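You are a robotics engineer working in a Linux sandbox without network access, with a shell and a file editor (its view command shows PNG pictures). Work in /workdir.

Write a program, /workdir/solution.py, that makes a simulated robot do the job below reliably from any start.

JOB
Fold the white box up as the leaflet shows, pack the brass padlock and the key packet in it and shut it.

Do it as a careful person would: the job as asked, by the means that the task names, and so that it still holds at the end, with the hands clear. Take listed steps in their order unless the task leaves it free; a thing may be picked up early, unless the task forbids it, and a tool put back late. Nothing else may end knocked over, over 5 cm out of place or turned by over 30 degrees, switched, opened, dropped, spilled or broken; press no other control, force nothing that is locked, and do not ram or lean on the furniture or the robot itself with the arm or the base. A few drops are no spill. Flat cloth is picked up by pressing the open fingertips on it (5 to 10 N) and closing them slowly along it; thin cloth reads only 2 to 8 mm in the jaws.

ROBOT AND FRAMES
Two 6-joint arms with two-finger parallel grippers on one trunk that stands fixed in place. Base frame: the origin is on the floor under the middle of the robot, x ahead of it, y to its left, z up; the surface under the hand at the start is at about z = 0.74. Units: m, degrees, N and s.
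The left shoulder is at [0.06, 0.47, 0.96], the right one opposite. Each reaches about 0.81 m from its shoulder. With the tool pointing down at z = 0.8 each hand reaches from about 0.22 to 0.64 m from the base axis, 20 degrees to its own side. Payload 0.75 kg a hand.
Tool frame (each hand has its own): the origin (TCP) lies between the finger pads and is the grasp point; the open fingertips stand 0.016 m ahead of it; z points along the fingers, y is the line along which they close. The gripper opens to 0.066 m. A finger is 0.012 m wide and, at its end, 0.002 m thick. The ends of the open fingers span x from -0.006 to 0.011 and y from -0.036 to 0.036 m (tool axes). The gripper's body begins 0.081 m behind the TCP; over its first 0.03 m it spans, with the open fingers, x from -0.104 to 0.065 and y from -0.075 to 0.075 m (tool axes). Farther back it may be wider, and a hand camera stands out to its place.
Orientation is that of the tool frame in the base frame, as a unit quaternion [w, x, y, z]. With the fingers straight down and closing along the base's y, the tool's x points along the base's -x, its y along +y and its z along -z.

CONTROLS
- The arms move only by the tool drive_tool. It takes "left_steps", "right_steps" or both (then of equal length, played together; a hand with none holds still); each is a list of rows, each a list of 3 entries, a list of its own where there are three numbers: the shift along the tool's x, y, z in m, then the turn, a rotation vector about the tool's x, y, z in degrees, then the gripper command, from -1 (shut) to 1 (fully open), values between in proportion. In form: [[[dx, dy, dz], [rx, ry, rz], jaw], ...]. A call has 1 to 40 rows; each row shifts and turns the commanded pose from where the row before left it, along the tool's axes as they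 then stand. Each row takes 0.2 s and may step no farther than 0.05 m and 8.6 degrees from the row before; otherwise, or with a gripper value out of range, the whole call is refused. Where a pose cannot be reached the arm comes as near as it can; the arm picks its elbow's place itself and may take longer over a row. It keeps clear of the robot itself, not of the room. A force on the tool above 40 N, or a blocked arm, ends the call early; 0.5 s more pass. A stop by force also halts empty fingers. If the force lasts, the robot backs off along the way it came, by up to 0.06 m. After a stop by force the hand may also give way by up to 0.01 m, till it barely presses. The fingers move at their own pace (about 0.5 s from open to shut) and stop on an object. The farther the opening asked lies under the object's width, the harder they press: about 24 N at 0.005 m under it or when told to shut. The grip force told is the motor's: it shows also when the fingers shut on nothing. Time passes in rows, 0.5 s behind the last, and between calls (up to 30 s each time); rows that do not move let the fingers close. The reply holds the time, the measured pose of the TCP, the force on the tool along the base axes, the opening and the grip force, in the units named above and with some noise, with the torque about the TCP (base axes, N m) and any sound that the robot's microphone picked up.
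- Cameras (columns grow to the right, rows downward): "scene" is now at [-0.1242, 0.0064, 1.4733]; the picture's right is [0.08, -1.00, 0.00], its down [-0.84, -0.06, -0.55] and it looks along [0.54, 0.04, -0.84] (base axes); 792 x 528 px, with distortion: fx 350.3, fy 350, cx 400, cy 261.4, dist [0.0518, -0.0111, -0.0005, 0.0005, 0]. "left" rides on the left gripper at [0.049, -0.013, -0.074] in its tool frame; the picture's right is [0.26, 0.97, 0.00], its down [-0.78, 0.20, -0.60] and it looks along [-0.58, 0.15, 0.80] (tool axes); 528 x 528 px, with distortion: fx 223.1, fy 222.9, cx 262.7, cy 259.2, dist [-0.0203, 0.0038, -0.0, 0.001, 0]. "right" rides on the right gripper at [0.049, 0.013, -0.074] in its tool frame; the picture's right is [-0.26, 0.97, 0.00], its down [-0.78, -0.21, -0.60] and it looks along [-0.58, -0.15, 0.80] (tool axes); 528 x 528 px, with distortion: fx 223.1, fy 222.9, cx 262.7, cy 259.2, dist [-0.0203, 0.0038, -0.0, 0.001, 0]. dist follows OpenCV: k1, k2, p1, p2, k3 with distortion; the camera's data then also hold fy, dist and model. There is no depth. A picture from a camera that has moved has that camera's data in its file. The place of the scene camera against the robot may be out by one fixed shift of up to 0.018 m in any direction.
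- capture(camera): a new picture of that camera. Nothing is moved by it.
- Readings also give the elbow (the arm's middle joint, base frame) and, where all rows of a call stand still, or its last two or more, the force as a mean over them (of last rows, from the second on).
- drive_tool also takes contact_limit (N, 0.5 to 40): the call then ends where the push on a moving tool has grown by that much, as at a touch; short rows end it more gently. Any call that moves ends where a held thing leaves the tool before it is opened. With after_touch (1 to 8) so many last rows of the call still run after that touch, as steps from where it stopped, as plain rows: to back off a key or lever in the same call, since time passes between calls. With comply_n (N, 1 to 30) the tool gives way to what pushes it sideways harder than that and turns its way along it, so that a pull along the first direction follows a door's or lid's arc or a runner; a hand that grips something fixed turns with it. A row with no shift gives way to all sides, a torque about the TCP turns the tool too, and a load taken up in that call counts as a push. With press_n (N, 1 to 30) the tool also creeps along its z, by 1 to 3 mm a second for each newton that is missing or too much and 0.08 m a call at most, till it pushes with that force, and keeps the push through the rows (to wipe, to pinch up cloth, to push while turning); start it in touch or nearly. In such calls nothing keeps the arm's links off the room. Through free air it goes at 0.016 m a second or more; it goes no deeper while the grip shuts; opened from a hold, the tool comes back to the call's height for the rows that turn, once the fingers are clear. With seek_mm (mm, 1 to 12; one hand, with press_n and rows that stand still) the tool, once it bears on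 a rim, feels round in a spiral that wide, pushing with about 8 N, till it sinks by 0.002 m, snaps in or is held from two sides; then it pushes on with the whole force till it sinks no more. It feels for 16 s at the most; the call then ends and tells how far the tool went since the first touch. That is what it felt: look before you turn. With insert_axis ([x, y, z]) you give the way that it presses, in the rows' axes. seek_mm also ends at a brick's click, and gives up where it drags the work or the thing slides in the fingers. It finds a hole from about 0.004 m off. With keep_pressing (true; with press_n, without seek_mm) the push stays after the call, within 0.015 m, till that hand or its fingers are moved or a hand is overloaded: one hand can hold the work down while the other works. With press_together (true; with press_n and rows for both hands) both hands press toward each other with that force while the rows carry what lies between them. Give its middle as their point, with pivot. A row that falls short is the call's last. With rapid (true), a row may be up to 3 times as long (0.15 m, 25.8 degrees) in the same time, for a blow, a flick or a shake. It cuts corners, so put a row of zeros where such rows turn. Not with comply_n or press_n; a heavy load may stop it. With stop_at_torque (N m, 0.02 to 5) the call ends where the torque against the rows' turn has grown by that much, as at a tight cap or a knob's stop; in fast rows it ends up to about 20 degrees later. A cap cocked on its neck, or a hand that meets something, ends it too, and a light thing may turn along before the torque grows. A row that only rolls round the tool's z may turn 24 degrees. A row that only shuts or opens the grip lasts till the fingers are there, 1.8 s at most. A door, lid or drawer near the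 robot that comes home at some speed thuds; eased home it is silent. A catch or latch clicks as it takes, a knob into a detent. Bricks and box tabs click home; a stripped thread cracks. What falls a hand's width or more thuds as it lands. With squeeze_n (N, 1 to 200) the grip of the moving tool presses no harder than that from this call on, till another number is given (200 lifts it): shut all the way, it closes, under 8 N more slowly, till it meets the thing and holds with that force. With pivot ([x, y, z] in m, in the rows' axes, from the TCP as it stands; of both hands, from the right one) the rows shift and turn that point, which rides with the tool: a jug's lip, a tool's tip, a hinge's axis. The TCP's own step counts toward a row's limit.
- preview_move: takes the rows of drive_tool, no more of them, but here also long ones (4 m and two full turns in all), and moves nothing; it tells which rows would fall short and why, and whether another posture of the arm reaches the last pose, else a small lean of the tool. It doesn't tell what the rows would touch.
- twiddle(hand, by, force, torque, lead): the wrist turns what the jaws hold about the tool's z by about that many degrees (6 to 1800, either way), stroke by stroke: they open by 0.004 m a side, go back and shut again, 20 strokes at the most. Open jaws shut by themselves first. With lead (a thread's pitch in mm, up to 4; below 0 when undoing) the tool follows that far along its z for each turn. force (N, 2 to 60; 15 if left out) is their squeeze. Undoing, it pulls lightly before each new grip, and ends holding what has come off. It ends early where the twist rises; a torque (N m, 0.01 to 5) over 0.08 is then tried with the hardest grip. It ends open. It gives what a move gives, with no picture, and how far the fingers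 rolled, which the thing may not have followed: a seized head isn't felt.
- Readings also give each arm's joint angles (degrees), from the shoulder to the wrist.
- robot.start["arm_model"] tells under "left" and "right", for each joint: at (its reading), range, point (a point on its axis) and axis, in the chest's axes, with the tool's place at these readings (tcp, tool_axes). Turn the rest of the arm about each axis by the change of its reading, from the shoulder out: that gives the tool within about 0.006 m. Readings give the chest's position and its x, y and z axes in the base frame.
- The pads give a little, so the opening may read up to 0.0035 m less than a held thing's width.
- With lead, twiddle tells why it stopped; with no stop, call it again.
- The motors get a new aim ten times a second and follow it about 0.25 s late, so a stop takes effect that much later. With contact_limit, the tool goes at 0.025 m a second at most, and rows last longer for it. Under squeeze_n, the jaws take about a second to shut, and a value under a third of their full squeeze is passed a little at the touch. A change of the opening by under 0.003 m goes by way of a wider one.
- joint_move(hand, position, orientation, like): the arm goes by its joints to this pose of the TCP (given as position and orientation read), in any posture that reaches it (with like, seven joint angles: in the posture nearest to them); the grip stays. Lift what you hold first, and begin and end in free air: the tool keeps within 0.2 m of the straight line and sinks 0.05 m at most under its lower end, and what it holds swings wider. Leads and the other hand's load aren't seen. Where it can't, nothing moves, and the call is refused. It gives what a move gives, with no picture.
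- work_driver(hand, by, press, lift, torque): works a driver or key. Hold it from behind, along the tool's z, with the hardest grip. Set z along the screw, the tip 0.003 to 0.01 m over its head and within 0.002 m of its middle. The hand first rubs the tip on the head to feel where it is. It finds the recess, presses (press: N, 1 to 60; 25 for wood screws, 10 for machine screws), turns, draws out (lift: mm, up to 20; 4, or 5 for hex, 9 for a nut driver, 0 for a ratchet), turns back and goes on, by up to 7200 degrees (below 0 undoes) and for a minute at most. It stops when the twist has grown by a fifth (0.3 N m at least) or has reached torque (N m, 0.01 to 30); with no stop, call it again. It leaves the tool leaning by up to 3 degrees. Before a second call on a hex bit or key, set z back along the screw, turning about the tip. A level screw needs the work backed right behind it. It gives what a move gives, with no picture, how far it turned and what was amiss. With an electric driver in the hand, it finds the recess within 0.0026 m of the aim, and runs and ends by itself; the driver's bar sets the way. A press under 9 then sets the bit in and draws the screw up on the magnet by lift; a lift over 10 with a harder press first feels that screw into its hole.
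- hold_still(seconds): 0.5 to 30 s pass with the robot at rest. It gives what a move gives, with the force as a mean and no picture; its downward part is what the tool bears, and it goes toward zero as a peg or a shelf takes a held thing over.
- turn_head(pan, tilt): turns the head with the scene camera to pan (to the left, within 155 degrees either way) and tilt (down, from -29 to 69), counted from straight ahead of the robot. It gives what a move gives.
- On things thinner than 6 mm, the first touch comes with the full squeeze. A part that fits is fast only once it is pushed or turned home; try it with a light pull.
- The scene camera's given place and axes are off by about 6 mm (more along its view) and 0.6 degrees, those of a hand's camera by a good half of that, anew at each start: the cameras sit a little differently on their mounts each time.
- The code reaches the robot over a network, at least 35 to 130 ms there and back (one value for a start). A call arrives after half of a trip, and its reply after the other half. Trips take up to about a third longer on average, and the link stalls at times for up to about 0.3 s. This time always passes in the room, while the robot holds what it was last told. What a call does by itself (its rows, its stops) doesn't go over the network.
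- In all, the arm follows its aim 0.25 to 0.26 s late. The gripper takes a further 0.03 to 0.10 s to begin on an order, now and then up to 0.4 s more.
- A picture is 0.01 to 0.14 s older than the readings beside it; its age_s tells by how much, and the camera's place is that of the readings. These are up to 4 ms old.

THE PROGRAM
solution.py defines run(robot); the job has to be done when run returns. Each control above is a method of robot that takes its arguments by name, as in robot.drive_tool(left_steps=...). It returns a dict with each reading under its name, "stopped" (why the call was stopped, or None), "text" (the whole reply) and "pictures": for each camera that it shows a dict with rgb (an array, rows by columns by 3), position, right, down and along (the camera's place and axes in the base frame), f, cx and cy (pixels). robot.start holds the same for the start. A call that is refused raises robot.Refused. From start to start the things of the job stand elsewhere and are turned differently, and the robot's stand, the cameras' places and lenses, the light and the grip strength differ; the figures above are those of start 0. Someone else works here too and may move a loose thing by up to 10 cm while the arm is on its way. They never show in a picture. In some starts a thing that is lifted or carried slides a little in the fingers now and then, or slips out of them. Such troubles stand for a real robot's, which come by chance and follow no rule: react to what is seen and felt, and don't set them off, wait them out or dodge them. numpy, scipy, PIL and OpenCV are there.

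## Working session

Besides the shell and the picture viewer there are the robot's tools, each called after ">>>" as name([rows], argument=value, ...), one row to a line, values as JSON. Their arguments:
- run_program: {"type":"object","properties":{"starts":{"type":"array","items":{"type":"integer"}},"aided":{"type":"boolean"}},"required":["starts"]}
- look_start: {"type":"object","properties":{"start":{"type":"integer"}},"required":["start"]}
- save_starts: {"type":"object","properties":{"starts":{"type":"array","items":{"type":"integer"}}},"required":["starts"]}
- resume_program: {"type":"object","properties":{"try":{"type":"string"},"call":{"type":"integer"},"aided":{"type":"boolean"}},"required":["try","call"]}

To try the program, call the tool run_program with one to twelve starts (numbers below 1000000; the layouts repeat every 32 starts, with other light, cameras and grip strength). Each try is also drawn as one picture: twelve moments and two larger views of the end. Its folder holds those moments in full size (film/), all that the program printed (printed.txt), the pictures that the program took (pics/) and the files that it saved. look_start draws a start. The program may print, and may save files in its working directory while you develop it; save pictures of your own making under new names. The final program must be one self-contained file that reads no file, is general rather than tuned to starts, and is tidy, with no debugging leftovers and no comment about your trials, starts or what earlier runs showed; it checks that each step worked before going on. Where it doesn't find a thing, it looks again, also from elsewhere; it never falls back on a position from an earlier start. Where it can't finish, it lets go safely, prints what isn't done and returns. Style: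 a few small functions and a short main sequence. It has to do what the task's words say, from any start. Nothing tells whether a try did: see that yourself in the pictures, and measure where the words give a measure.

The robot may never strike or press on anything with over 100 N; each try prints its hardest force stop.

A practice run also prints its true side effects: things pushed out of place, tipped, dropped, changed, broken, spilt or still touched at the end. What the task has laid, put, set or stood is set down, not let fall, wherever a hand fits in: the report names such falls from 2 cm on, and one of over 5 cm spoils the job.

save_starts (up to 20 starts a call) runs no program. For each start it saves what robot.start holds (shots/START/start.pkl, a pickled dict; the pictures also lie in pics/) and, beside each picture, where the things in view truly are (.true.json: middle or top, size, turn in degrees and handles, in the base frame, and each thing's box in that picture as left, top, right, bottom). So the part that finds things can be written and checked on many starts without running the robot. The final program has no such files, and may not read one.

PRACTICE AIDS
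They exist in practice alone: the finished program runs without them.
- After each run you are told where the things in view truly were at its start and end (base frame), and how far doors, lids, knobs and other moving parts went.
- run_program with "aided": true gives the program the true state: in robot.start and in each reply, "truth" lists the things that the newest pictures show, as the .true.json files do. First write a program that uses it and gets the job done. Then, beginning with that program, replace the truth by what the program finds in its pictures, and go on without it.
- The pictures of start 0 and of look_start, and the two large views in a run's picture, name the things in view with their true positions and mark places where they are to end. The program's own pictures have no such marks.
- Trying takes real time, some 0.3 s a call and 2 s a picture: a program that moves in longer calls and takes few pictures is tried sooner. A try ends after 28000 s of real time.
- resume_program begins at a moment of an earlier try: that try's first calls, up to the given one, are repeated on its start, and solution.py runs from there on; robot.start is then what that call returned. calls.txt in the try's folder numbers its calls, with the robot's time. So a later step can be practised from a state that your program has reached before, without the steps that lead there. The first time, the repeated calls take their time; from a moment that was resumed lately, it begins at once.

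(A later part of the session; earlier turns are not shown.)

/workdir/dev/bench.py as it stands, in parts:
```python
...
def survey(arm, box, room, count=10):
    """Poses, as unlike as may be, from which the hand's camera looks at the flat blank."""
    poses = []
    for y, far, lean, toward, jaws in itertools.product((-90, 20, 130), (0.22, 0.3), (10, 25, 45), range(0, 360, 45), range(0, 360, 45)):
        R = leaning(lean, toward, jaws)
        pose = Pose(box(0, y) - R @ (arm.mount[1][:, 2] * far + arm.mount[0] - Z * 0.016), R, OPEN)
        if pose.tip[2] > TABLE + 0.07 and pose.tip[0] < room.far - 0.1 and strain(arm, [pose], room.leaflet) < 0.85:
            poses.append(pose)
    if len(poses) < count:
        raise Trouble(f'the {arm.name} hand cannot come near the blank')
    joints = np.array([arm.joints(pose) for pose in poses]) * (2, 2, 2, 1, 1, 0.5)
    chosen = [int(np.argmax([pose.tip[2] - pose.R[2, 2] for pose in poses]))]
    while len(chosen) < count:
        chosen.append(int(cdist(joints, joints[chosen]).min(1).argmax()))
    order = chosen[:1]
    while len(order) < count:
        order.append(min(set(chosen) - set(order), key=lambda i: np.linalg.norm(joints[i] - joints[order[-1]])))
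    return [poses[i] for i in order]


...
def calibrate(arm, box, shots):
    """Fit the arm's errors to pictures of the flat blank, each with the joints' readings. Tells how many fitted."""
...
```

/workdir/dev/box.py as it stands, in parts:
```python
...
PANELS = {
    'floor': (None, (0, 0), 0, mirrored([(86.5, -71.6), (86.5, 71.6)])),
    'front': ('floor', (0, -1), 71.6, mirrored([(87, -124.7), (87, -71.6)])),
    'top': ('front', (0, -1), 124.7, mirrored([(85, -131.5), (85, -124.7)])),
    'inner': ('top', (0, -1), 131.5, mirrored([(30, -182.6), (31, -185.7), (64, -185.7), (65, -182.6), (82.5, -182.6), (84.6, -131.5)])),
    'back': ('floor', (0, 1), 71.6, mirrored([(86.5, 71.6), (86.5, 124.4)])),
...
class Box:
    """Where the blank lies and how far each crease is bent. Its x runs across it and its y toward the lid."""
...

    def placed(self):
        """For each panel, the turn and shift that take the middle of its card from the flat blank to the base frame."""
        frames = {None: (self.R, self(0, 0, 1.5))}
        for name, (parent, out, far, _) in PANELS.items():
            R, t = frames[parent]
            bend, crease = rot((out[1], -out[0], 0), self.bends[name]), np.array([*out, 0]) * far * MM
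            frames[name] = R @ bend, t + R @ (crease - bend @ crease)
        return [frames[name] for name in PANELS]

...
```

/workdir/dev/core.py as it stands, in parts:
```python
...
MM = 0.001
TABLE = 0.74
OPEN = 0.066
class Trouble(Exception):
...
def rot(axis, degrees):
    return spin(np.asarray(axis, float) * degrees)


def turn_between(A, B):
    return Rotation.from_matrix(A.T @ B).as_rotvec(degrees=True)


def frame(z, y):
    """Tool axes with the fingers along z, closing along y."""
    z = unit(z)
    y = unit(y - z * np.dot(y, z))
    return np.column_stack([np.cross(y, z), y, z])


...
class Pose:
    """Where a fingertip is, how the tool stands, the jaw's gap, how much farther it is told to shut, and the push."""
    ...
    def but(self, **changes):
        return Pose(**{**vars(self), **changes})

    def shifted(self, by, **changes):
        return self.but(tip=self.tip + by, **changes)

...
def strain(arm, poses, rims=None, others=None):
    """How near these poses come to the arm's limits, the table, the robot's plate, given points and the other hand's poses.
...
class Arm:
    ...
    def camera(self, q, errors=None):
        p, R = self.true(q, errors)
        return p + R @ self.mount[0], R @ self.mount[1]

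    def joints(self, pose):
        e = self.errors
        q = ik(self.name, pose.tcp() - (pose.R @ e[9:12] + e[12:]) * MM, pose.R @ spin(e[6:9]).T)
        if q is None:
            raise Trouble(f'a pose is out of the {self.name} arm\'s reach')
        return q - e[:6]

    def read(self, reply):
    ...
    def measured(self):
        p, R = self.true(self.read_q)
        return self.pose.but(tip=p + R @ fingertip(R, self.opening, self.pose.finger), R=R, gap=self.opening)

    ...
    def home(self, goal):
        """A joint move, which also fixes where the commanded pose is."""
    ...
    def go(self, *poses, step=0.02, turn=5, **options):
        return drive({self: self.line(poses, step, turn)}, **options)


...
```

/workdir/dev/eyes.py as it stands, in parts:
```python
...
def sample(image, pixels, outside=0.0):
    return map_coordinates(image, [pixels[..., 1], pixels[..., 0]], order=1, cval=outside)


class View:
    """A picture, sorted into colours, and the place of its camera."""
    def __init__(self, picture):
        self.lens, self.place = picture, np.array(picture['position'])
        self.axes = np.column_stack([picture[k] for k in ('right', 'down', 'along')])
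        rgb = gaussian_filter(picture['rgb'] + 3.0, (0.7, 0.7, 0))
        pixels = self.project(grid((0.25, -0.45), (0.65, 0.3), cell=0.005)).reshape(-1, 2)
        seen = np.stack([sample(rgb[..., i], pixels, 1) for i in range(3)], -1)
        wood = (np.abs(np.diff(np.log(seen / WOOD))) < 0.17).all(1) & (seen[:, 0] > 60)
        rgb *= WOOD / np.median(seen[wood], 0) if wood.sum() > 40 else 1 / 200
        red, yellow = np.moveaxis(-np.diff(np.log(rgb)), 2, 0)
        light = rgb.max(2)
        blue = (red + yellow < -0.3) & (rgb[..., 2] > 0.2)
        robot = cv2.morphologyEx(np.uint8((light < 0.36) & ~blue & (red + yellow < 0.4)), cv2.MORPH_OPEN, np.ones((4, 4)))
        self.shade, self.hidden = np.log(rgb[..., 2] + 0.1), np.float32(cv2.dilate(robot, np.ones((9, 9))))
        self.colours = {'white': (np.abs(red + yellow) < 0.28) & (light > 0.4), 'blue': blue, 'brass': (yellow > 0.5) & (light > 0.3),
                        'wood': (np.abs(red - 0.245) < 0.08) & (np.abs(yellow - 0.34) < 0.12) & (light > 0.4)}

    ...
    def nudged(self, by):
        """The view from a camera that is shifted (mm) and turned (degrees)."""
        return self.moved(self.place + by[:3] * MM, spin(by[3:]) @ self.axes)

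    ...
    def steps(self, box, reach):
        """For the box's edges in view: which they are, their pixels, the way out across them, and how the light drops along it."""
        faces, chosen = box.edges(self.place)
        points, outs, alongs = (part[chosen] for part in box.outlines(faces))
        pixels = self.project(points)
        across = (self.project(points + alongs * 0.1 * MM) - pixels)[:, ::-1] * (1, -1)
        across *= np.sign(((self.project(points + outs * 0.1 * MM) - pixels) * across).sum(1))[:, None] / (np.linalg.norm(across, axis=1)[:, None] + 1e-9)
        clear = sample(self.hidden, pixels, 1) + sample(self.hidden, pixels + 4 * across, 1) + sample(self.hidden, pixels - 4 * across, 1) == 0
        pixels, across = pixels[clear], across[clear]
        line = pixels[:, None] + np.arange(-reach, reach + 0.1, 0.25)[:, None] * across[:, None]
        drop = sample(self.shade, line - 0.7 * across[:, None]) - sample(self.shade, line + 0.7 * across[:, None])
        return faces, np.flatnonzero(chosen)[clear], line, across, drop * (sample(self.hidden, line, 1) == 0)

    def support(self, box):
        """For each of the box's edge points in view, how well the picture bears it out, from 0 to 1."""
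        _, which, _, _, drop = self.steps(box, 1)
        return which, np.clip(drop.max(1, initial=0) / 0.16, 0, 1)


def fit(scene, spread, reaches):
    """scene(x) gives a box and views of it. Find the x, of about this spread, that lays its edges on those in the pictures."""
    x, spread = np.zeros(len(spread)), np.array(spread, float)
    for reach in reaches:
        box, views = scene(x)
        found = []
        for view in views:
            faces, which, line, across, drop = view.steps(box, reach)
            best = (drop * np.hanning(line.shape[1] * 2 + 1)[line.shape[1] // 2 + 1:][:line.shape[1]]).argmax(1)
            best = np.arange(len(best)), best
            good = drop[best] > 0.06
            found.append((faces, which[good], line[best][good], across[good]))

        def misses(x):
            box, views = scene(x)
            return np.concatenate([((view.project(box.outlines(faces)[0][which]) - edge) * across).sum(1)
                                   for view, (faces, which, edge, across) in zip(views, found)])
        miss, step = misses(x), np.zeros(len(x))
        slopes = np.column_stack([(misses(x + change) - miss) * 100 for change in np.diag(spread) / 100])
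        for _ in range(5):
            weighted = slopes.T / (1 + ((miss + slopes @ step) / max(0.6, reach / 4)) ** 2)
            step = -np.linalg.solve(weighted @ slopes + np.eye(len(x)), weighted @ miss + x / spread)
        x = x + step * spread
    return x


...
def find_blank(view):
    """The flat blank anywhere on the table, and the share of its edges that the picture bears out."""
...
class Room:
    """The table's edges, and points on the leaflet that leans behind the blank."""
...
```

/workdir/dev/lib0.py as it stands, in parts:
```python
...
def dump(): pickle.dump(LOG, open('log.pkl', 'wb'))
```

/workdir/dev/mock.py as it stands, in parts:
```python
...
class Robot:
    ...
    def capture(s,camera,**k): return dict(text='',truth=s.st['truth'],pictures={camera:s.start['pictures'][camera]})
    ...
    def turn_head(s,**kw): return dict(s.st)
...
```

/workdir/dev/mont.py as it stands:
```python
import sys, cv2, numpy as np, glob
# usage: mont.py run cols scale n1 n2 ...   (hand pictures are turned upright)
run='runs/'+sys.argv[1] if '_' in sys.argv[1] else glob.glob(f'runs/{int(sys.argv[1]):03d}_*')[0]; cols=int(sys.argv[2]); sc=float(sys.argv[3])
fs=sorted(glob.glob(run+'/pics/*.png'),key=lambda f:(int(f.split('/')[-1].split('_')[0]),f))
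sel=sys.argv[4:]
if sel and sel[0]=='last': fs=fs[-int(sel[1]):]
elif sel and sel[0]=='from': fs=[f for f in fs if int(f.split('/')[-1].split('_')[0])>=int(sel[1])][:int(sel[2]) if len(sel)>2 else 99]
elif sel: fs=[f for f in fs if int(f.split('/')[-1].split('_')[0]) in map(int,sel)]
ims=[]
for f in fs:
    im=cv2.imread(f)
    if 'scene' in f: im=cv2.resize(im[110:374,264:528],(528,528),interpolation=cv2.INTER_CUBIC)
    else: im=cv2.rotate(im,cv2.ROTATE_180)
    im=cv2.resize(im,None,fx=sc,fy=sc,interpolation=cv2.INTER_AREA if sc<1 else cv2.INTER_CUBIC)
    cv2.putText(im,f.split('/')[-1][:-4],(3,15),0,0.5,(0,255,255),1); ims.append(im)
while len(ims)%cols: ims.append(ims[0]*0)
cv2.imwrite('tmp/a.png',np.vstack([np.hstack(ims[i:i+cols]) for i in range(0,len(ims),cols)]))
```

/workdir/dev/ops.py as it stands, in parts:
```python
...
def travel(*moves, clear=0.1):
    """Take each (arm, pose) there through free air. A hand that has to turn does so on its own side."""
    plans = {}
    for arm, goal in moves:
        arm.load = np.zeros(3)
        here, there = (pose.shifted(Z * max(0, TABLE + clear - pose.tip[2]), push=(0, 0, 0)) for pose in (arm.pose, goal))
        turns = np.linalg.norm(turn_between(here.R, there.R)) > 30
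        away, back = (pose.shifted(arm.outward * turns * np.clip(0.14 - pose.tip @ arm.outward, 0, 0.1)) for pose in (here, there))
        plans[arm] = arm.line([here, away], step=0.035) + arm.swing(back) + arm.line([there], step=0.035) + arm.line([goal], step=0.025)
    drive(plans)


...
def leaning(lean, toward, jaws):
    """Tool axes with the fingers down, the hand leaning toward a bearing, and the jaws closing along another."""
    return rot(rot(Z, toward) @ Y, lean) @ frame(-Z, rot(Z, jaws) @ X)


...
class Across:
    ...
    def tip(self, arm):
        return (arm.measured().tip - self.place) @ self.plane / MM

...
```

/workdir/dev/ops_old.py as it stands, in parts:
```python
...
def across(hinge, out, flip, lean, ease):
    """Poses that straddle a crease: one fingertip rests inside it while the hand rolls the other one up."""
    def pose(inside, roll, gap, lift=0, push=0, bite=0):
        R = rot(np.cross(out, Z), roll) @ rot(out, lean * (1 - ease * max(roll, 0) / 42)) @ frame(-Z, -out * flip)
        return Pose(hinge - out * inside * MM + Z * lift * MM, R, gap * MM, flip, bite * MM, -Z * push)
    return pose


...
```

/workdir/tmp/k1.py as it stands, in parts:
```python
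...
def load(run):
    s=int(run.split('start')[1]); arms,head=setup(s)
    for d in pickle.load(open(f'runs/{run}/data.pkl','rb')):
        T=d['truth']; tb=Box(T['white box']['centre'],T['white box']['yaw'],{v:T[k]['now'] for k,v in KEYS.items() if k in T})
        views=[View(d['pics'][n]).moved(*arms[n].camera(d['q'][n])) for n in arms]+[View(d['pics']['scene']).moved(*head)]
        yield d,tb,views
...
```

```bash
cd /workdir && python3 - <<'E'
s=open('dev/eyes.py').read()
s=s.replace("self.shade, self.hidden = np.log(rgb[..., 2] + 0.1), ","self.shade, self.hidden = rgb[..., 2], ")
s=s.replace('''        drop = sample(self.shade, line - 0.7 * across[:, None]) - sample(self.shade, line + 0.7 * across[:, None])
''','''        inside, outside = (sample(self.shade, line + by * across[:, None]) for by in (-0.7, 0.7))
        drop = (inside - outside) / (inside.max(1, keepdims=True) + 0.1)
''')
s=s.replace("drop.max(1, initial=0) / 0.16","drop.max(1, initial=0) / 0.14")
s=s.replace("good = drop[best] > 0.06","good = drop[best] > 0.05")
open('dev/eyes.py','w').write(s)
s=open('dev/bench.py').read()
s=s.replace("and strain(arm, [pose], room.leaflet) < 0.85:","and strain(arm, [pose], room.leaflet) < 0.8 and arm.joints(pose)[4] > 28:")
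s+='''

class Bench:
    """The robot, and what it has seen of the table and the box."""

    def __init__(self, robot):
        self.robot, self.arms = robot, (Arm(robot, 'left'), Arm(robot, 'right'))
        self.left, self.right = self.arms
        self.left.other, self.right.other = self.right, self.left

    def picture(self, camera):
        return View(self.robot.capture(camera=camera)['pictures'][camera])

    def overview(self):
        return self.picture('scene').moved(*self.head)

    def close_view(self, arm):
        return self.picture(arm.name).moved(*arm.camera(arm.read_q))

    def find_flat(self):
        for pan, tilt in ((0, 55), (-20, 50), (20, 50), (0, 42)):
            self.robot.turn_head(pan=pan, tilt=tilt)
            view = self.picture('scene')
            support, self.box = find_blank(view)
            if support > 0.75:
                return view
        raise Trouble('the flat blank is not to be seen')

    def get_ready(self):
        """Find the blank, and learn from it how far the arms' readings and the cameras are out."""
        for arm in self.arms:
            arm.home(parked(arm))
        for _ in range(3):
            view = self.find_flat()
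            self.room, shots = Room(view, self.box), {arm: [] for arm in self.arms}
            for arm in self.arms:
                for pose in survey(arm, self.box, self.room):
                    travel((arm, pose), clear=0.13)
                    shots[arm].append((arm.read_q, self.picture(arm.name)))
                travel((arm, parked(arm)))
            view = self.picture('scene')
            stayed = np.abs(fit(lambda x: (self.box.moved(x), [view]), (10, 10, 3), (2,))).max() < 9 and find_blank(view)[1].near(self.box)
            if stayed and all(calibrate(arm, self.box, shots[arm]) >= 6 for arm in self.arms):
                break
        else:
            raise Trouble('the hands could not be located by their cameras')
        shift = (self.left.errors[12:14] + self.right.errors[12:14]) / 2
        for arm in self.arms:
            arm.errors[12:14] -= shift
            arm.pose = arm.measured().but(gap=OPEN)
        self.box, view = self.box.moved([*-shift, 0]), view.nudged(np.r_[-shift, 0, 0, 0, 0])
        view = view.nudged(fit(lambda x: (self.box, [view.nudged(x)]), (15, 15, 15, 0.7, 0.7, 0.7), (6, 4, 3, 2, 2)))
        self.head, self.room = (view.place, view.axes), Room(view, self.box)


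def parked(arm):
    return Pose([0.3, 0.48 * arm.outward[1], 0.98], frame(-Z, rot(Z, -15 * arm.outward[1]) @ Y), OPEN)
'''
s=s.replace("            stayed = np.abs(fit(lambda x: (self.box.moved(x), [view]), (10, 10, 3), (2,))).max() < 9 and find_blank(view)[1].near(self.box)\n            if stayed and","            if find_blank(view)[1].distance(self.box) < 0.003 and")
open('dev/bench.py','w').write(s)
s=open('dev/box.py').read()
s=s.replace('''    def placed(self):''','''    def distance(self, other):
        """How far the corners of the two floors lie apart, at the most."""
        return max(np.linalg.norm(self(*corner) - other(*corner)) for corner in PANELS['floor'][3])

    def placed(self):''')
open('dev/box.py','w').write(s)
E
cp dev/dbg.py dev/dbg8.py
cat > dev/dbg.py <<'E'


import pickle, time
np.set_printoptions(suppress=True, linewidth=200, precision=1)
SHORT = {'white box ' + k: v for k, v in {'right side': 'R', 'left side': 'L', 'right front ear': 'rf', 'left front ear': 'lf', 'right back ear': 'rb', 'left back ear': 'lb', 'front wall': 'F', 'wall top': 'T', 'inner wall': 'I', 'back wall': 'B', 'lid': 'lid', 'right lid wing': 'rw', 'left lid wing': 'lw', 'lid flap': 'flap'}.items()}
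KEYS = dict(R=('side', 1), L=('side', -1), rf=('ear', 1, -1), lf=('ear', -1, -1), rb=('ear', 1, 1), lb=('ear', -1, 1), F='front', T='top', I='inner', B='back', lid='lid', flap='flap', rw=('wing', 1), lw=('wing', -1))
TR, NOTE, PLAN, DATA, BRIEF, SEEN, PICS, VERBOSE = {}, [], [], [], [], {}, [], [False]
class Spy:
    def __init__(s, robot): s.robot = robot; s.start = robot.start; s.Refused = robot.Refused; s.note(robot.start); s.n = 0
    def note(s, r):
        for t in r.get('truth', []): TR[SHORT.get(t['name'], t['name'])] = t
        TR['t'] = r.get('t', TR.get('t'))
    def __getattr__(s, k):
        def call(**kw):
            r = getattr(s.robot, k)(**kw); s.note(r); s.last = r; s.n += 1; TR['n'] = s.n
            if k == 'capture': PICS.append((kw['camera'], r['pictures'][kw['camera']]))
            ex = [l for l in r['text'].split('\n') if l and not l.startswith(('t:', 'left_', 'right_', 'chest', 'head pan', 'left joints', 'right joints', 'stops so far'))]
            if ex and k not in ('capture', 'turn_head'): print('  !', r['t'], ' | '.join(ex)[:110])
            return r
        return call
def angles(keys=None): return ' '.join('%s=%.0f' % (k, TR[k]['now']) for k in (keys or SHORT.values()) if k in TR and (keys or abs(TR[k]['now']) > 1))
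def where():
    if 'white box' not in TR: return 't%.0f' % TR['t']
    b = TR['white box']; return 't%.0f box %.0f %.0f %.0f %s' % (TR['t'], b['centre'][0] * 1000, b['centre'][1] * 1000, b['yaw'] % 360, 'tilt%s' % b['tilt'] if b['tilt'] else '')
def state(a):
    m = a.measured(); return '%s e%s r%s F%s g%.1f/%.0f' % (a.name[0], ((m.tip - a.pose.tip) * 1000).round().astype(int), (a.pose.R @ turn_between(a.pose.R, m.R)).round().astype(int), a.force.round().astype(int), a.opening * 1000, a.grip)
def show(t, arm, key=None):
    if not VERBOSE[0]: return
    w = where(); print(' ', t, w if w.split()[2:] != SEEN.get('w') else '', angles(key) if key else moved(), state(arm)); SEEN['w'] = w.split()[2:]
def true_box():
    return Box(TR['white box']['centre'], TR['white box']['yaw'], {v: TR[k]['now'] for k, v in KEYS.items() if k in TR})
def moved():
    key = [k for k in SHORT.values() if k in TR and abs(TR[k]['now'] - SEEN.get(k, 0)) > 1.5]; SEEN.update({k: TR[k]['now'] for k in key})
    return angles(key) if key else '-'
def run(robot):
    try: main(Spy(robot))
    except Trouble as e: print('TROUBLE', e, where(), angles(), ' '.join(PLAN))
    finally:
        if DATA: pickle.dump(DATA, open('data.pkl', 'wb'))
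E
cat > mk.sh <<'E'
#!/bin/sh
cd /workdir; cat dev/core.py dev/box.py dev/eyes.py dev/ops.py dev/bench.py dev/dbg.py "$@" > solution.py
E
cat > dev/i1.py <<'E'
def main(robot):
    bench = Bench(robot); t0 = time.process_time()
    bench.get_ready()
    tb = true_box(); box = bench.box
    print(NOTE, where(), (box.centre - tb.centre) * 1000, box.yaw - tb.yaw, time.process_time() - t0)
    for a in bench.arms: print(a.errors)
    print({k: v for k, v in vars(bench.room).items() if k != 'leaflet'})
    DATA.append(dict(pics=PICS, head=bench.head, box=vars(box), truth=dict(TR), errors=[a.errors for a in bench.arms]))
    arm = bench.right
    for lean, toward, push, by in ((0, 0, 8, (0, 60, 0)), (25, -90, 8, (0, 60, 0)), (25, -90, 8, (0, -60, 0)), (25, -90, 16, (0, 60, 0)), (10, -90, 8, (-40, 0, 0)), (10, -90, 8, (0, 0, 20)), (10, -90, 4, (0, -60, 0))):
        b = true_box().moved([*((box.centre - tb.centre) * 1000)[:2], 0])
        p = Pose(b(0, 100, 3), leaning(lean, toward, 0), OPEN)
        q = p.but(tip=p.tip + np.array([by[0], by[1], 0]) * MM, R=rot(Z, by[2]) @ p.R)
        travel((arm, p.shifted(Z * 0.012)), clear=0.02)
        arm.go(p, p.but(push=-push * Z), step=0.006); m0 = arm.measured()
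        arm.go(q.but(push=np.r_[np.array(by[:2]) / 60 * 0.35 * push, -push]), step=0.01, turn=3); m1 = arm.measured()
        arm.go(q, q.shifted(Z * 0.02)); robot.capture(camera='scene')
        c = true_box().moved([*((box.centre - tb.centre) * 1000)[:2], 0])
        print(lean, push, by, 'hand', (m1.tip - m0.tip) * 1000, 'card', (c(0, 100) - b(0, 100)) * 1000, c.yaw - b.yaw, angles())
E
./mk.sh dev/i1.py; python3 tmp/k1.py 050_start27 071_start23
```

```text
050_start27 flat 0.99 [-0.1  0.1] -0.1 rf -0(-5) lw 0(-3) 1.0s
050_start27 R 0.93 [ 0.2 -0.1] -0.0 R 93(-1) 2.7s
050_start27 L 0.92 [0.6 0.4] -0.4 L 90(-1) I -0(+2) B 0(-2) lid -0(+2) flap 0(+2) lw 0(+3) 2.8s
050_start27 ears 0.91 [ 0.3 -0.7] 0.1 R 90(-1) L 89(-0) rf 94(+1) lf -22(-1) rb 94(-0) lb -18(-0) 10.7s
050_start27 ears 0.87 [-0.2 -0.6] -0.2 R 90(-0) L 90(-0) rf 94(+0) lf 94(+13) rb 94(+1) lb 98(+9) lid -0(-3) 12.0s
050_start27 front 0.91 [-1.  -0.2] -0.2 F 52(-3) T 78(+3) lw 0(-2) 2.6s
071_start23 lid 0.77 [-0.6 -0.8] 0.2 F 90(-3) B 37(-2) lid 3(+3) 4.6s
071_start23 packed 0.77 [-0.6 -1. ] -0.2 lf 0(+2) rb 90(-2) T 87(-3) 1.1s
071_start23 shut 0.89 [-0.3  0.7] 0.3 R 90(+2) L 90(+4) B 88(-2) lid 95(+1) rw 88(-4) 4.3s
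071_start23 later 0.89 [-0.3  0.8] 0.3 L 90(+3) rb 90(+4) lb 90(+3) I 89(-2) B 88(-3) lw 95(-3) 1.2s
```

>>> run_program(starts=[6,9], aided=true)

```text
start 6: the program ran to its end; ended at 5 s after 4 calls; force stops 0; side effects: none; picture: runs/072_start6/film.png
truly, at the start (base frame, m): white box middle [0.529, -0.231, 0.741], turned 167.0 degrees; brass padlock middle [0.58, 0.158, 0.748], turned 39.0 degrees; white box inside top [0.529, -0.233, 0.743], turned 167.0 degrees; key packet middle [0.455, 0.067, 0.748], turned 135.0 degrees; white box right back ear middle [0.398, -0.302, 0.741], turned to 0.0 degrees (shut 90.0, open 0.0); white box right side middle [0.419, -0.206, 0.741], turned to -0.0 degrees (shut 90.0, open 0.0); white box right lid wing middle [0.387, -0.399, 0.741], turned to 0.0 degrees (shut 90.0, open 0.0); white box back wall middle [0.508, -0.327, 0.741], turned to -0.0 degrees (shut 90.0, open 0.0); white box right front ear middle [0.44, -0.111, 0.741], turned to -0.0 degrees (shut 90.0, open 0.0); white box lid middle [0.488, -0.418, 0.741], turned to 0.0 degrees (shut 90.0, open 0.0); white box front wall middle [0.551, -0.135, 0.741], turned to -0.0 degrees (shut 90.0, open 0.0); white box wall top middle [0.557, -0.106, 0.741], turned to -0.0 degrees (shut 90.0, open 0.0); white box inner wall middle [0.564, -0.077, 0.741], turned to -0.0 degrees (shut 90.0, open 0.0); white box left back ear middle [0.618, -0.351, 0.741], turned to 0.0 degrees (shut 90.0, open 0.0); white box lid flap middle [0.468, -0.504, 0.741], turned to 0.0 degrees (shut 90.0, open 0.0); white box left side middle [0.64, -0.256, 0.741], turned to -0.0 degrees (shut 90.0, open 0.0)
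truly, at the end (base frame, m): white box middle [0.529, -0.231, 0.741], turned 167.0 degrees; brass padlock middle [0.58, 0.158, 0.748], turned 39.0 degrees; white box inside top [0.529, -0.233, 0.743], turned 167.0 degrees; key packet middle [0.455, 0.067, 0.748], turned 135.0 degrees; lever key middle [0.466, 0.527, 0.781], turned -90.0 degrees; white box right lid wing middle [0.387, -0.399, 0.741], turned to 0.0 degrees (shut 90.0, open 0.0); white box lid flap middle [0.468, -0.504, 0.741], turned to 0.0 degrees (shut 90.0, open 0.0); white box lid middle [0.488, -0.418, 0.741], turned to 0.0 degrees (shut 90.0, open 0.0); white box right back ear middle [0.398, -0.302, 0.741], turned to 0.0 degrees (shut 90.0, open 0.0); white box back wall middle [0.508, -0.327, 0.741], turned to -0.0 degrees (shut 90.0, open 0.0); white box left lid wing middle [0.586, -0.443, 0.741], turned to 0.0 degrees (shut 90.0, open 0.0); deadbolt middle [0.464, 0.693, 0.749], turned -86.0 degrees; white box right side middle [0.419, -0.206, 0.741], turned to -0.0 degrees (shut 90.0, open 0.0); lock cover middle [0.563, 0.663, 0.747], turned -93.0 degrees; white box left back ear middle [0.618, -0.351, 0.741], turned to 0.0 degrees (shut 90.0, open 0.0)
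truly, parts that move: white box right back ear turns from 90 (shut) to 0 (open) degrees: 0 at the start, 0 to 0 on the way, 0 at the end; white box right side turns from 90 (shut) to 0 (open) degrees: -0 at the start, -0 to -0 on the way, -0 at the end; white box right lid wing turns from 90 (shut) to 0 (open) degrees: 0 at the start, 0 to 0 on the way, 0 at the end; white box back wall turns from 90 (shut) to 0 (open) degrees: -0 at the start, -0 to -0 on the way, -0 at the end; white box right front ear turns from 90 (shut) to 0 (open) degrees: -0 at the start, -0 to -0 on the way, -0 at the end; white box lid turns from 90 (shut) to 0 (open) degrees: 0 at the start, 0 to 0 on the way, 0 at the end; white box front wall turns from 90 (shut) to 0 (open) degrees: -0 at the start, -0 to -0 on the way, -0 at the end; white box wall top turns from 90 (shut) to 0 (open) degrees: -0 at the start, -0 to -0 on the way, -0 at the end
TROUBLE the left hand cannot come near the blank t5 box 529 -231 167

start 9: the program ran to its end; ended at 22 s after 11 calls; force stops 0; side effects: none; picture: runs/072_start9/film.png
truly, at the start (base frame, m): white box middle [0.353, -0.215, 0.741], turned 170.0 degrees; brass padlock middle [0.381, 0.167, 0.748], turned -126.0 degrees; white box inside top [0.353, -0.216, 0.743], turned 170.0 degrees; key packet middle [0.548, 0.09, 0.748], turned 110.0 degrees; white box inner wall middle [0.381, -0.06, 0.741], turned to -0.0 degrees (shut 90.0, open 0.0); white box front wall middle [0.37, -0.118, 0.741], turned to -0.0 degrees (shut 90.0, open 0.0); white box right front ear middle [0.259, -0.099, 0.741], turned to -0.0 degrees (shut 90.0, open 0.0); white box right side middle [0.242, -0.195, 0.741], turned to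 -0.0 degrees (shut 90.0, open 0.0); white box wall top middle [0.376, -0.089, 0.741], turned to -0.0 degrees (shut 90.0, open 0.0); white box back wall middle [0.337, -0.312, 0.741], turned to -0.0 degrees (shut 90.0, open 0.0); white box right back ear middle [0.225, -0.291, 0.741], turned to 0.0 degrees (shut 90.0, open 0.0); white box left front ear middle [0.482, -0.138, 0.741], turned to -0.0 degrees (shut 90.0, open 0.0); white box left side middle [0.465, -0.234, 0.741], turned to -0.0 degrees (shut 90.0, open 0.0); white box left back ear middle [0.448, -0.33, 0.741], turned to 0.0 degrees (shut 90.0, open 0.0); lever key middle [0.316, 0.477, 0.781], turned -90.0 degrees; white box lid middle [0.32, -0.403, 0.741], turned to -0.0 degrees (shut 90.0, open 0.0)
truly, at the end (base frame, m): white box middle [0.353, -0.215, 0.741], turned 170.0 degrees; brass padlock middle [0.381, 0.167, 0.748], turned -126.0 degrees; white box inside top [0.353, -0.216, 0.743], turned 170.0 degrees; key packet middle [0.548, 0.09, 0.748], turned 110.0 degrees; white box right front ear middle [0.259, -0.099, 0.741], turned to -0.0 degrees (shut 90.0, open 0.0); white box right side middle [0.242, -0.195, 0.741], turned to -0.0 degrees (shut 90.0, open 0.0); white box front wall middle [0.37, -0.118, 0.741], turned to -0.0 degrees (shut 90.0, open 0.0); white box wall top middle [0.376, -0.089, 0.741], turned to -0.0 degrees (shut 90.0, open 0.0); white box inner wall middle [0.381, -0.06, 0.741], turned to -0.0 degrees (shut 90.0, open 0.0); white box right back ear middle [0.225, -0.291, 0.741], turned to 0.0 degrees (shut 90.0, open 0.0); white box lid flap middle [0.305, -0.49, 0.741], turned to 0.0 degrees (shut 90.0, open 0.0); white box lid middle [0.32, -0.403, 0.741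], turned to -0.0 degrees (shut 90.0, open 0.0); white box right lid wing middle [0.219, -0.389, 0.741], turned to 0.0 degrees (shut 90.0, open 0.0); white box left lid wing middle [0.42, -0.424, 0.741], turned to 0.0 degrees (shut 90.0, open 0.0); white box back wall middle [0.337, -0.312, 0.741], turned to -0.0 degrees (shut 90.0, open 0.0); white box left front ear middle [0.482, -0.138, 0.741], turned to -0.0 degrees (shut 90.0, open 0.0)
truly, parts that move: white box inner wall turns from 90 (shut) to 0 (open) degrees: -0 at the start, -0 to -0 on the way, -0 at the end; white box front wall turns from 90 (shut) to 0 (open) degrees: -0 at the start, -0 to -0 on the way, -0 at the end; white box right front ear turns from 90 (shut) to 0 (open) degrees: -0 at the start, -0 to -0 on the way, -0 at the end; white box right side turns from 90 (shut) to 0 (open) degrees: -0 at the start, -0 to -0 on the way, -0 at the end; white box wall top turns from 90 (shut) to 0 (open) degrees: -0 at the start, -0 to -0 on the way, -0 at the end; white box back wall turns from 90 (shut) to 0 (open) degrees: -0 at the start, -0 to -0 on the way, -0 at the end; white box right back ear turns from 90 (shut) to 0 (open) degrees: 0 at the start, 0 to 0 on the way, 0 at the end; white box left front ear turns from 90 (shut) to 0 (open) degrees: -0 at the start, -0 to -0 on the way, -0 at the end
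  ! 21.6 left hand out of reach, approached as far as the arm can: row 13 (row 13: the arm would meet the robot's body;
TROUBLE the arms were stopped: out of reach t22 box 353 -215 170
```

```bash
cd /workdir && tail -3 runs/072_start9/calls.txt | cut -c1-600; ls runs/072_start9 runs/072_start9/pics; python3 dev/mont.py 072_start9 4 0.6; grep -n "meet the robot" -r runs/072_start9/*.txt | cut -c1-400
```

```text
9 18.3 s drive_tool
10 18.3 s capture
11 21.6 s drive_tool
runs/072_start9:
calls.txt
film
film.png
pics
printed.txt
solution.py

runs/072_start9/pics:
000_left.json
000_left.png
000_right.json
000_right.png
000_scene.json
000_scene.png
004_scene.json
004_scene.png
007_left.json
007_left.png
009_left.json
009_left.png
012_left.json
012_left.png
runs/072_start9/printed.txt:1:  ! 21.6 left hand out of reach, approached as far as the arm can: row 13 (row 13: the arm would meet the robot's body;
```

View /workdir/runs/072_start9/film.png

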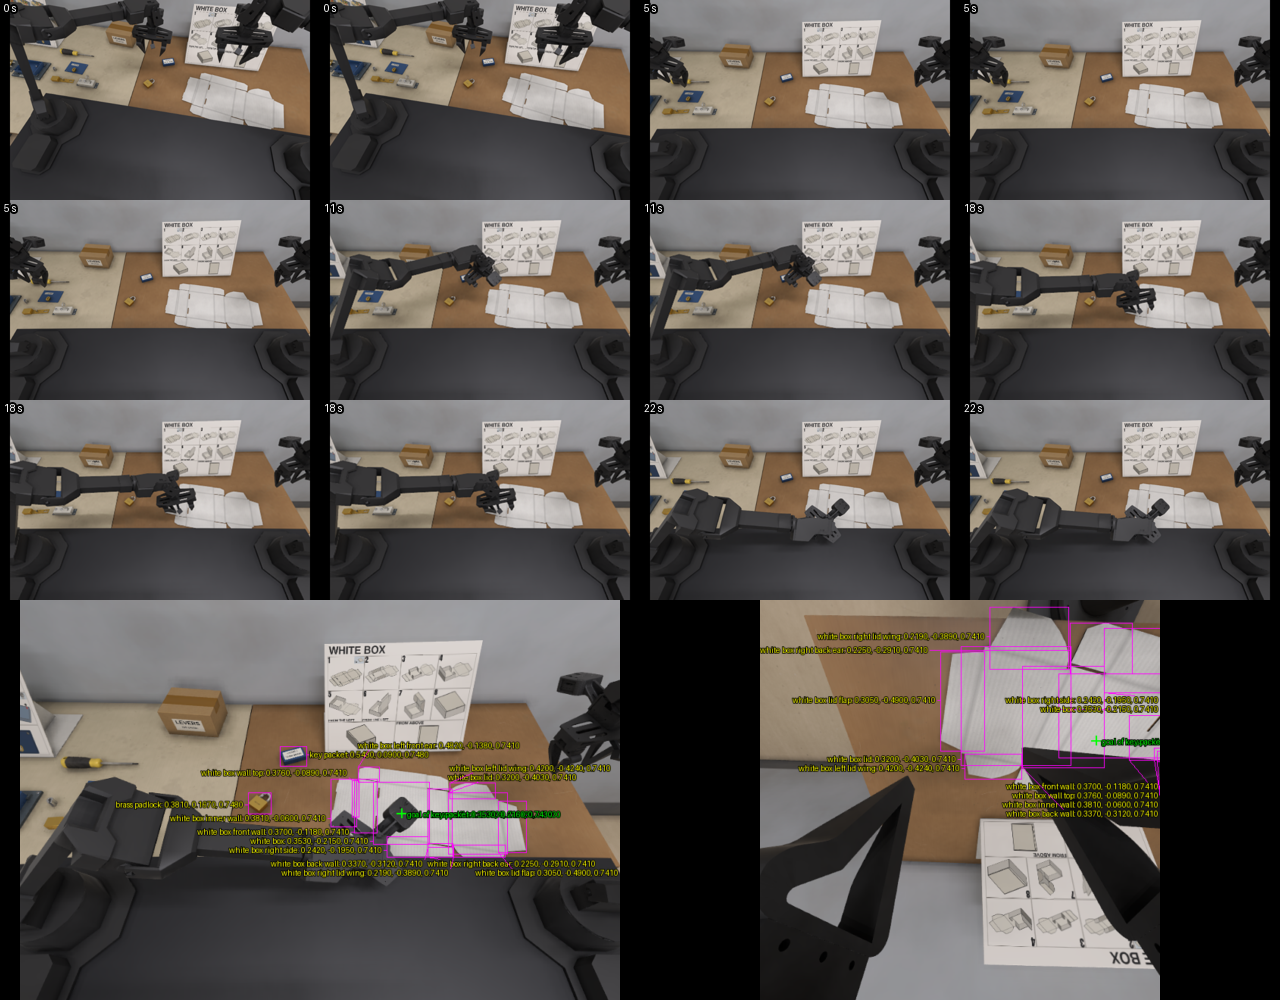

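```bash
cd /workdir && python3 - <<'E'
s=open('dev/bench.py').read()
s=s.replace("itertools.product((-90, 20, 130), (0.22, 0.3), (10, 25, 45), range(0, 360, 45), range(0, 360, 45))","itertools.product((-160, -50, 60, 170), (0.24, 0.32, 0.4), (15, 30, 45), range(0, 360, 45), range(0, 360, 30))")
s=s.replace("if pose.tip[2] > TABLE + 0.07 and pose.tip[0] < room.far - 0.1 and","if 0.08 < pose.tip[2] - TABLE < 0.2 and 0.3 < pose.tip[0] < room.far - 0.12 and")
open('dev/bench.py','w').write(s)
s=open('dev/ops.py').read()
s=s.replace('''        away, back = (pose.shifted(arm.outward * turns * np.clip(0.14 - pose.tip @ arm.outward, 0, 0.1)) for pose in (here, there))
''','''        away, back = (pose.shifted(turns * (arm.outward * np.clip(0.14 - pose.tip @ arm.outward, 0, 0.1)
                                            + X * (np.clip(pose.tip[0], 0.33, 0.41) - pose.tip[0]))) for pose in (here, there))
''')
open('dev/ops.py','w').write(s)
E
./mk.sh dev/i1.py; cat > tmp/t.py <<'E'
import pickle,time
for f in ('core','box','eyes','ops','bench'): exec(open(f'dev/{f}.py').read())
np.set_printoptions(suppress=True,linewidth=200,precision=0)
R=pickle.load(open('tmp/rooms.pkl','rb'))
class O: pass
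for s in (6,9,3,29):
    r=O(); r.start=pickle.load(open(f'shots/{s}/start.pkl','rb')); room=O(); vars(room).update(R[s]['room']); box=Box(*R[s]['box'])
    for n in ('left','right'):
        a=Arm(r,n); t=time.time(); ps=survey(a,box,room); q=np.array([a.joints(p) for p in ps]); print(s,n,'%.1f'%(time.time()-t),q.min(0),q.max(0),np.abs(np.diff(q,axis=0)).max(1).sum())
E
python3 tmp/t.py
```

```text
6 left 0.9 [ -71.   20.   59.  -64.   28. -134.] [-30.  52. 111.  61.  76. 155.] 646.2645486520718
6 right 1.2 [ -48.  -24.   62.  -90.   29. -164.] [ 60.  51. 147.  59.  86. 159.] 1462.087078515746
9 left 0.6 [ -79.    7.   57.  -53.   28. -162.] [-17.  49. 127.  58.  85. 149.] 838.2139333730145
9 right 1.0 [ -35.  -34.   58.  -89.   34. -157.] [ 77.  53. 160.  81. 110. 162.] 1120.0765258677243
3 left 0.7 [ -73.    8.   57.  -70.   29. -148.] [-26.  46. 131.  64.  91. 118.] 813.3116474195748
3 right 1.0 [ -45.   -3.   60.  -89.   34. -162.] [ 60.  48. 139.  66.  95. 156.] 1217.267754848162
29 left 0.7 [ -71.  -17.   57.  -70.   35. -149.] [  5.  51. 151.  69. 107. 160.] 904.3948544086492
29 right 0.8 [ -21.  -18.   58.  -39.   35. -162.] [ 74.  49. 132.  70. 109. 164.] 992.2790926222209
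```

>>> run_program(starts=[6,9], aided=true)

```text
start 6: the program ran to its end; ended at 160 s after 82 calls; force stops 0; side effects: none; picture: runs/073_start6/film.png
truly, at the start (base frame, m): white box middle [0.529, -0.231, 0.741], turned 167.0 degrees; brass padlock middle [0.58, 0.158, 0.748], turned 39.0 degrees; white box inside top [0.529, -0.233, 0.743], turned 167.0 degrees; key packet middle [0.455, 0.067, 0.748], turned 135.0 degrees; white box right back ear middle [0.398, -0.302, 0.741], turned to 0.0 degrees (shut 90.0, open 0.0); white box right side middle [0.419, -0.206, 0.741], turned to -0.0 degrees (shut 90.0, open 0.0); white box right lid wing middle [0.387, -0.399, 0.741], turned to 0.0 degrees (shut 90.0, open 0.0); white box back wall middle [0.508, -0.327, 0.741], turned to -0.0 degrees (shut 90.0, open 0.0); white box right front ear middle [0.44, -0.111, 0.741], turned to -0.0 degrees (shut 90.0, open 0.0); white box lid middle [0.488, -0.418, 0.741], turned to 0.0 degrees (shut 90.0, open 0.0); white box front wall middle [0.551, -0.135, 0.741], turned to -0.0 degrees (shut 90.0, open 0.0); white box wall top middle [0.557, -0.106, 0.741], turned to -0.0 degrees (shut 90.0, open 0.0); white box inner wall middle [0.564, -0.077, 0.741], turned to -0.0 degrees (shut 90.0, open 0.0); white box left back ear middle [0.618, -0.351, 0.741], turned to 0.0 degrees (shut 90.0, open 0.0); white box lid flap middle [0.468, -0.504, 0.741], turned to 0.0 degrees (shut 90.0, open 0.0); white box left side middle [0.64, -0.256, 0.741], turned to -0.0 degrees (shut 90.0, open 0.0)
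truly, at the end (base frame, m): white box middle [0.547, -0.131, 0.742], turned 164.0 degrees; brass padlock middle [0.58, 0.158, 0.748], turned 39.0 degrees; white box inside top [0.547, -0.132, 0.743], turned 164.0 degrees; key packet middle [0.455, 0.067, 0.748], turned 135.0 degrees; white box lid middle [0.495, -0.315, 0.741], turned to 0.0 degrees (shut 90.0, open 0.0); white box left lid wing middle [0.593, -0.346, 0.742], turned to 1.1 degrees (shut 90.0, open 0.0); white box back wall middle [0.521, -0.225, 0.742], turned to 0.0 degrees (shut 90.0, open 0.0); white box lid flap middle [0.471, -0.4, 0.742], turned to 0.0 degrees (shut 90.0, open 0.0); white box left back ear middle [0.63, -0.255, 0.742], turned to 0.6 degrees (shut 90.0, open 0.0); white box right lid wing middle [0.396, -0.29, 0.742], turned to 0.5 degrees (shut 90.0, open 0.0); white box right back ear middle [0.412, -0.194, 0.742], turned to 0.5 degrees (shut 90.0, open 0.0); white box left side middle [0.656, -0.161, 0.742], turned to 0.4 degrees (shut 90.0, open 0.0); white box right side middle [0.438, -0.1, 0.742], turned to 0.3 degrees (shut 90.0, open 0.0); lever key middle [0.466, 0.527, 0.781], turned -90.0 degrees; white box front wall middle [0.574, -0.036, 0.742], turned to -0.1 degrees (shut 90.0, open 0.0); white box left front ear middle [0.683, -0.068, 0.742], turned to -0.0 degrees (shut 90.0, open 0.0)
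truly, parts that move: white box right back ear turns from 90 (shut) to 0 (open) degrees: 0 at the start, 0 to 0.5 on the way, 0.5 at the end; white box right side turns from 90 (shut) to 0 (open) degrees: -0 at the start, -0 to 0.3 on the way, 0.3 at the end; white box right lid wing turns from 90 (shut) to 0 (open) degrees: 0 at the start, 0 to 0.5 on the way, 0.5 at the end; white box back wall turns from 90 (shut) to 0 (open) degrees: -0 at the start, -0 to 0.1 on the way, 0 at the end; white box right front ear turns from 90 (shut) to 0 (open) degrees: -0 at the start, -0 to -0 on the way, -0 at the end; white box lid turns from 90 (shut) to 0 (open) degrees: 0 at the start, 0 to 0.1 on the way, 0 at the end; white box front wall turns from 90 (shut) to 0 (open) degrees: -0 at the start, -0.1 to -0 on the way, -0.1 at the end; white box wall top turns from 90 (shut) to 0 (open) degrees: -0 at the start, -0 to -0 on the way, 0 at the end
[(10, array([2.1, 0.6, 0.6, 1. , 1.6, 1. , 0.8, 0.8, 2. , 0.6])), (10, array([1.2, 1.1, 0.8, 0.5, 0.3, 1.1, 1.3, 0.7, 1. , 1.2]))] t96 box 529 -231 167  [ 0.2 -0.5  0. ] 0.5456623626096473 25.183237508
[ 2.  -0.3  0.3 -5.2 -1.4 -1.9 -0.2 -0.1 -0.1  0.  -0.2 -0.1 -6.6  0.9  0.7]
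[ 0.3 -0.3  0.6 -0.5  0.9  2.6  0.   0.1  0.1 -0.6  0.2  0.2  6.6 -0.9  0.2]
{'near': np.float64(0.3400000000000002), 'right': np.float64(-0.6499999999999999), 'left': np.float64(0.29500000000000104), 'far': np.float64(0.7400000000000005)}
0 8 (0, 60, 0) hand [ 1.2 53.7  0. ] card [ 3.7 47.6  0. ] 1.0 
25 8 (0, 60, 0) hand [ 3.9 54.2  0.3] card [ 2.9 53.2  0. ] -3.0 
25 8 (0, -60, 0) hand [ -4.1 -57.5   0.4] card [ -2.3 -48.4   0. ] 1.0 
25 16 (0, 60, 0) hand [ 6.7 47.4  0.5] card [ 8.6 48.9  0. ] -2.0 lw=1
10 8 (-40, 0, 0) hand [-45.3   1.5  -5.1] card [0. 0. 0.] 0.0 lw=1
10 8 (0, 0, 20) hand [-6.1 -1.2 -3.8] card [0. 0. 0.] 0.0 lw=1
10 4 (0, -60, 0) hand [ -2.9 -65.9  -2.9] card [0. 0. 0.] 0.0 lw=1

start 9: the program ran to its end; ended at 130 s after 65 calls; force stops 1, the hardest at 40 N; side effects: pk box back is still touched; picture: runs/073_start9/film.png
truly, at the start (base frame, m): white box middle [0.353, -0.215, 0.741], turned 170.0 degrees; brass padlock middle [0.381, 0.167, 0.748], turned -126.0 degrees; white box inside top [0.353, -0.216, 0.743], turned 170.0 degrees; key packet middle [0.548, 0.09, 0.748], turned 110.0 degrees; white box inner wall middle [0.381, -0.06, 0.741], turned to -0.0 degrees (shut 90.0, open 0.0); white box front wall middle [0.37, -0.118, 0.741], turned to -0.0 degrees (shut 90.0, open 0.0); white box right front ear middle [0.259, -0.099, 0.741], turned to -0.0 degrees (shut 90.0, open 0.0); white box right side middle [0.242, -0.195, 0.741], turned to -0.0 degrees (shut 90.0, open 0.0); white box wall top middle [0.376, -0.089, 0.741], turned to -0.0 degrees (shut 90.0, open 0.0); white box back wall middle [0.337, -0.312, 0.741], turned to -0.0 degrees (shut 90.0, open 0.0); white box right back ear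 middle [0.225, -0.291, 0.741], turned to 0.0 degrees (shut 90.0, open 0.0); white box left front ear middle [0.482, -0.138, 0.741], turned to -0.0 degrees (shut 90.0, open 0.0); white box left side middle [0.465, -0.234, 0.741], turned to -0.0 degrees (shut 90.0, open 0.0); white box left back ear middle [0.448, -0.33, 0.741], turned to 0.0 degrees (shut 90.0, open 0.0); lever key middle [0.316, 0.477, 0.781], turned -90.0 degrees; white box lid middle [0.32, -0.403, 0.741], turned to -0.0 degrees (shut 90.0, open 0.0)
truly, at the end (base frame, m): white box middle [0.364, -0.144, 0.742], turned 170.0 degrees; brass padlock middle [0.381, 0.167, 0.748], turned -126.0 degrees; white box inside top [0.363, -0.146, 0.743], turned 170.0 degrees; key packet middle [0.548, 0.09, 0.748], turned 110.0 degrees; white box back wall middle [0.346, -0.241, 0.741], turned to 0.0 degrees (shut 90.0, open 0.0); white box lid middle [0.33, -0.333, 0.742], turned to 0.1 degrees (shut 90.0, open 0.0); white box left back ear middle [0.458, -0.26, 0.742], turned to 0.2 degrees (shut 90.0, open 0.0); white box right back ear middle [0.235, -0.221, 0.742], turned to 0.4 degrees (shut 90.0, open 0.0); white box left lid wing middle [0.43, -0.353, 0.742], turned to 0.3 degrees (shut 90.0, open 0.0); white box right lid wing middle [0.229, -0.318, 0.742], turned to 0.2 degrees (shut 90.0, open 0.0); white box left side middle [0.475, -0.164, 0.742], turned to 0.2 degrees (shut 90.0, open 0.0); white box right side middle [0.252, -0.124, 0.742], turned to 0.3 degrees (shut 90.0, open 0.0); white box lid flap middle [0.315, -0.42, 0.742], turned to 0.0 degrees (shut 90.0, open 0.0); white box front wall middle [0.381, -0.047, 0.742], turned to -0.1 degrees (shut 90.0, open 0.0); lever key middle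 [0.316, 0.477, 0.781], turned -90.0 degrees; cover screw middle [0.313, 0.507, 0.765], turned 90.0 degrees
truly, parts that move: white box inner wall turns from 90 (shut) to 0 (open) degrees: -0 at the start, -0 to -0 on the way, -0 at the end; white box front wall turns from 90 (shut) to 0 (open) degrees: -0 at the start, -0.1 to -0 on the way, -0.1 at the end; white box right front ear turns from 90 (shut) to 0 (open) degrees: -0 at the start, -0 to -0 on the way, -0 at the end; white box right side turns from 90 (shut) to 0 (open) degrees: -0 at the start, -0 to 0.3 on the way, 0.3 at the end; white box wall top turns from 90 (shut) to 0 (open) degrees: -0 at the start, -0 to -0 on the way, -0 at the end; white box back wall turns from 90 (shut) to 0 (open) degrees: -0 at the start, -0 to -0 on the way, 0 at the end; white box right back ear turns from 90 (shut) to 0 (open) degrees: 0 at the start, 0 to 0.4 on the way, 0.4 at the end; white box left front ear turns from 90 (shut) to 0 (open) degrees: -0 at the start, -0 to -0 on the way, -0 at the end
[(10, array([2.3, 1.7, 1.3, 0.8, 2.3, 1.9, 0.8, 1.2, 1.3, 2.5])), (10, array([2.3, 1.7, 1.5, 1. , 0.7, 1.2, 1.1, 0.8, 2.4, 1.5]))] t88 box 353 -215 170  [7.5 1.6 0. ] -0.09670851775553047 24.365957918
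[-1.2  0.5 -0.3  4.5 -1.6 -1.  -0.1  0.1 -0.  -0.1  0.1 -0.2  1.2 -3.2  0.3]
[ 0.2  0.2 -0.1 -1.1 -1.9 -0.7  0.1 -0.1 -0.  -0.2 -0.2  0.2 -1.2  3.2 -0.1]
{'near': np.float64(0.24000000000000007), 'right': np.float64(-0.695), 'left': np.float64(0.24500000000000077), 'far': np.float64(0.5750000000000004)}
0 8 (0, 60, 0) hand [-0.5 56.9  0.4] card [ 0.7 52.7  0. ] 1.0 
25 8 (0, 60, 0) hand [ 4.  56.6  0.4] card [ 5.3 57.3  0. ] -1.0 
25 8 (0, -60, 0) hand [ -0.6 -60.8   0.2] card [ -0.3 -47.3   0. ] 1.0 
  ! 129.5 stopped in row 4 (right hand): the force on the tool passed its limit at 40 N (the readings are from after the
TROUBLE the arms were stopped: stopped in row 4 (right hand): the force on the tool passed its limit at 40 N (the readings are from after the stop); the commanded pose is now the measured one t130 box 364 -144 170
```

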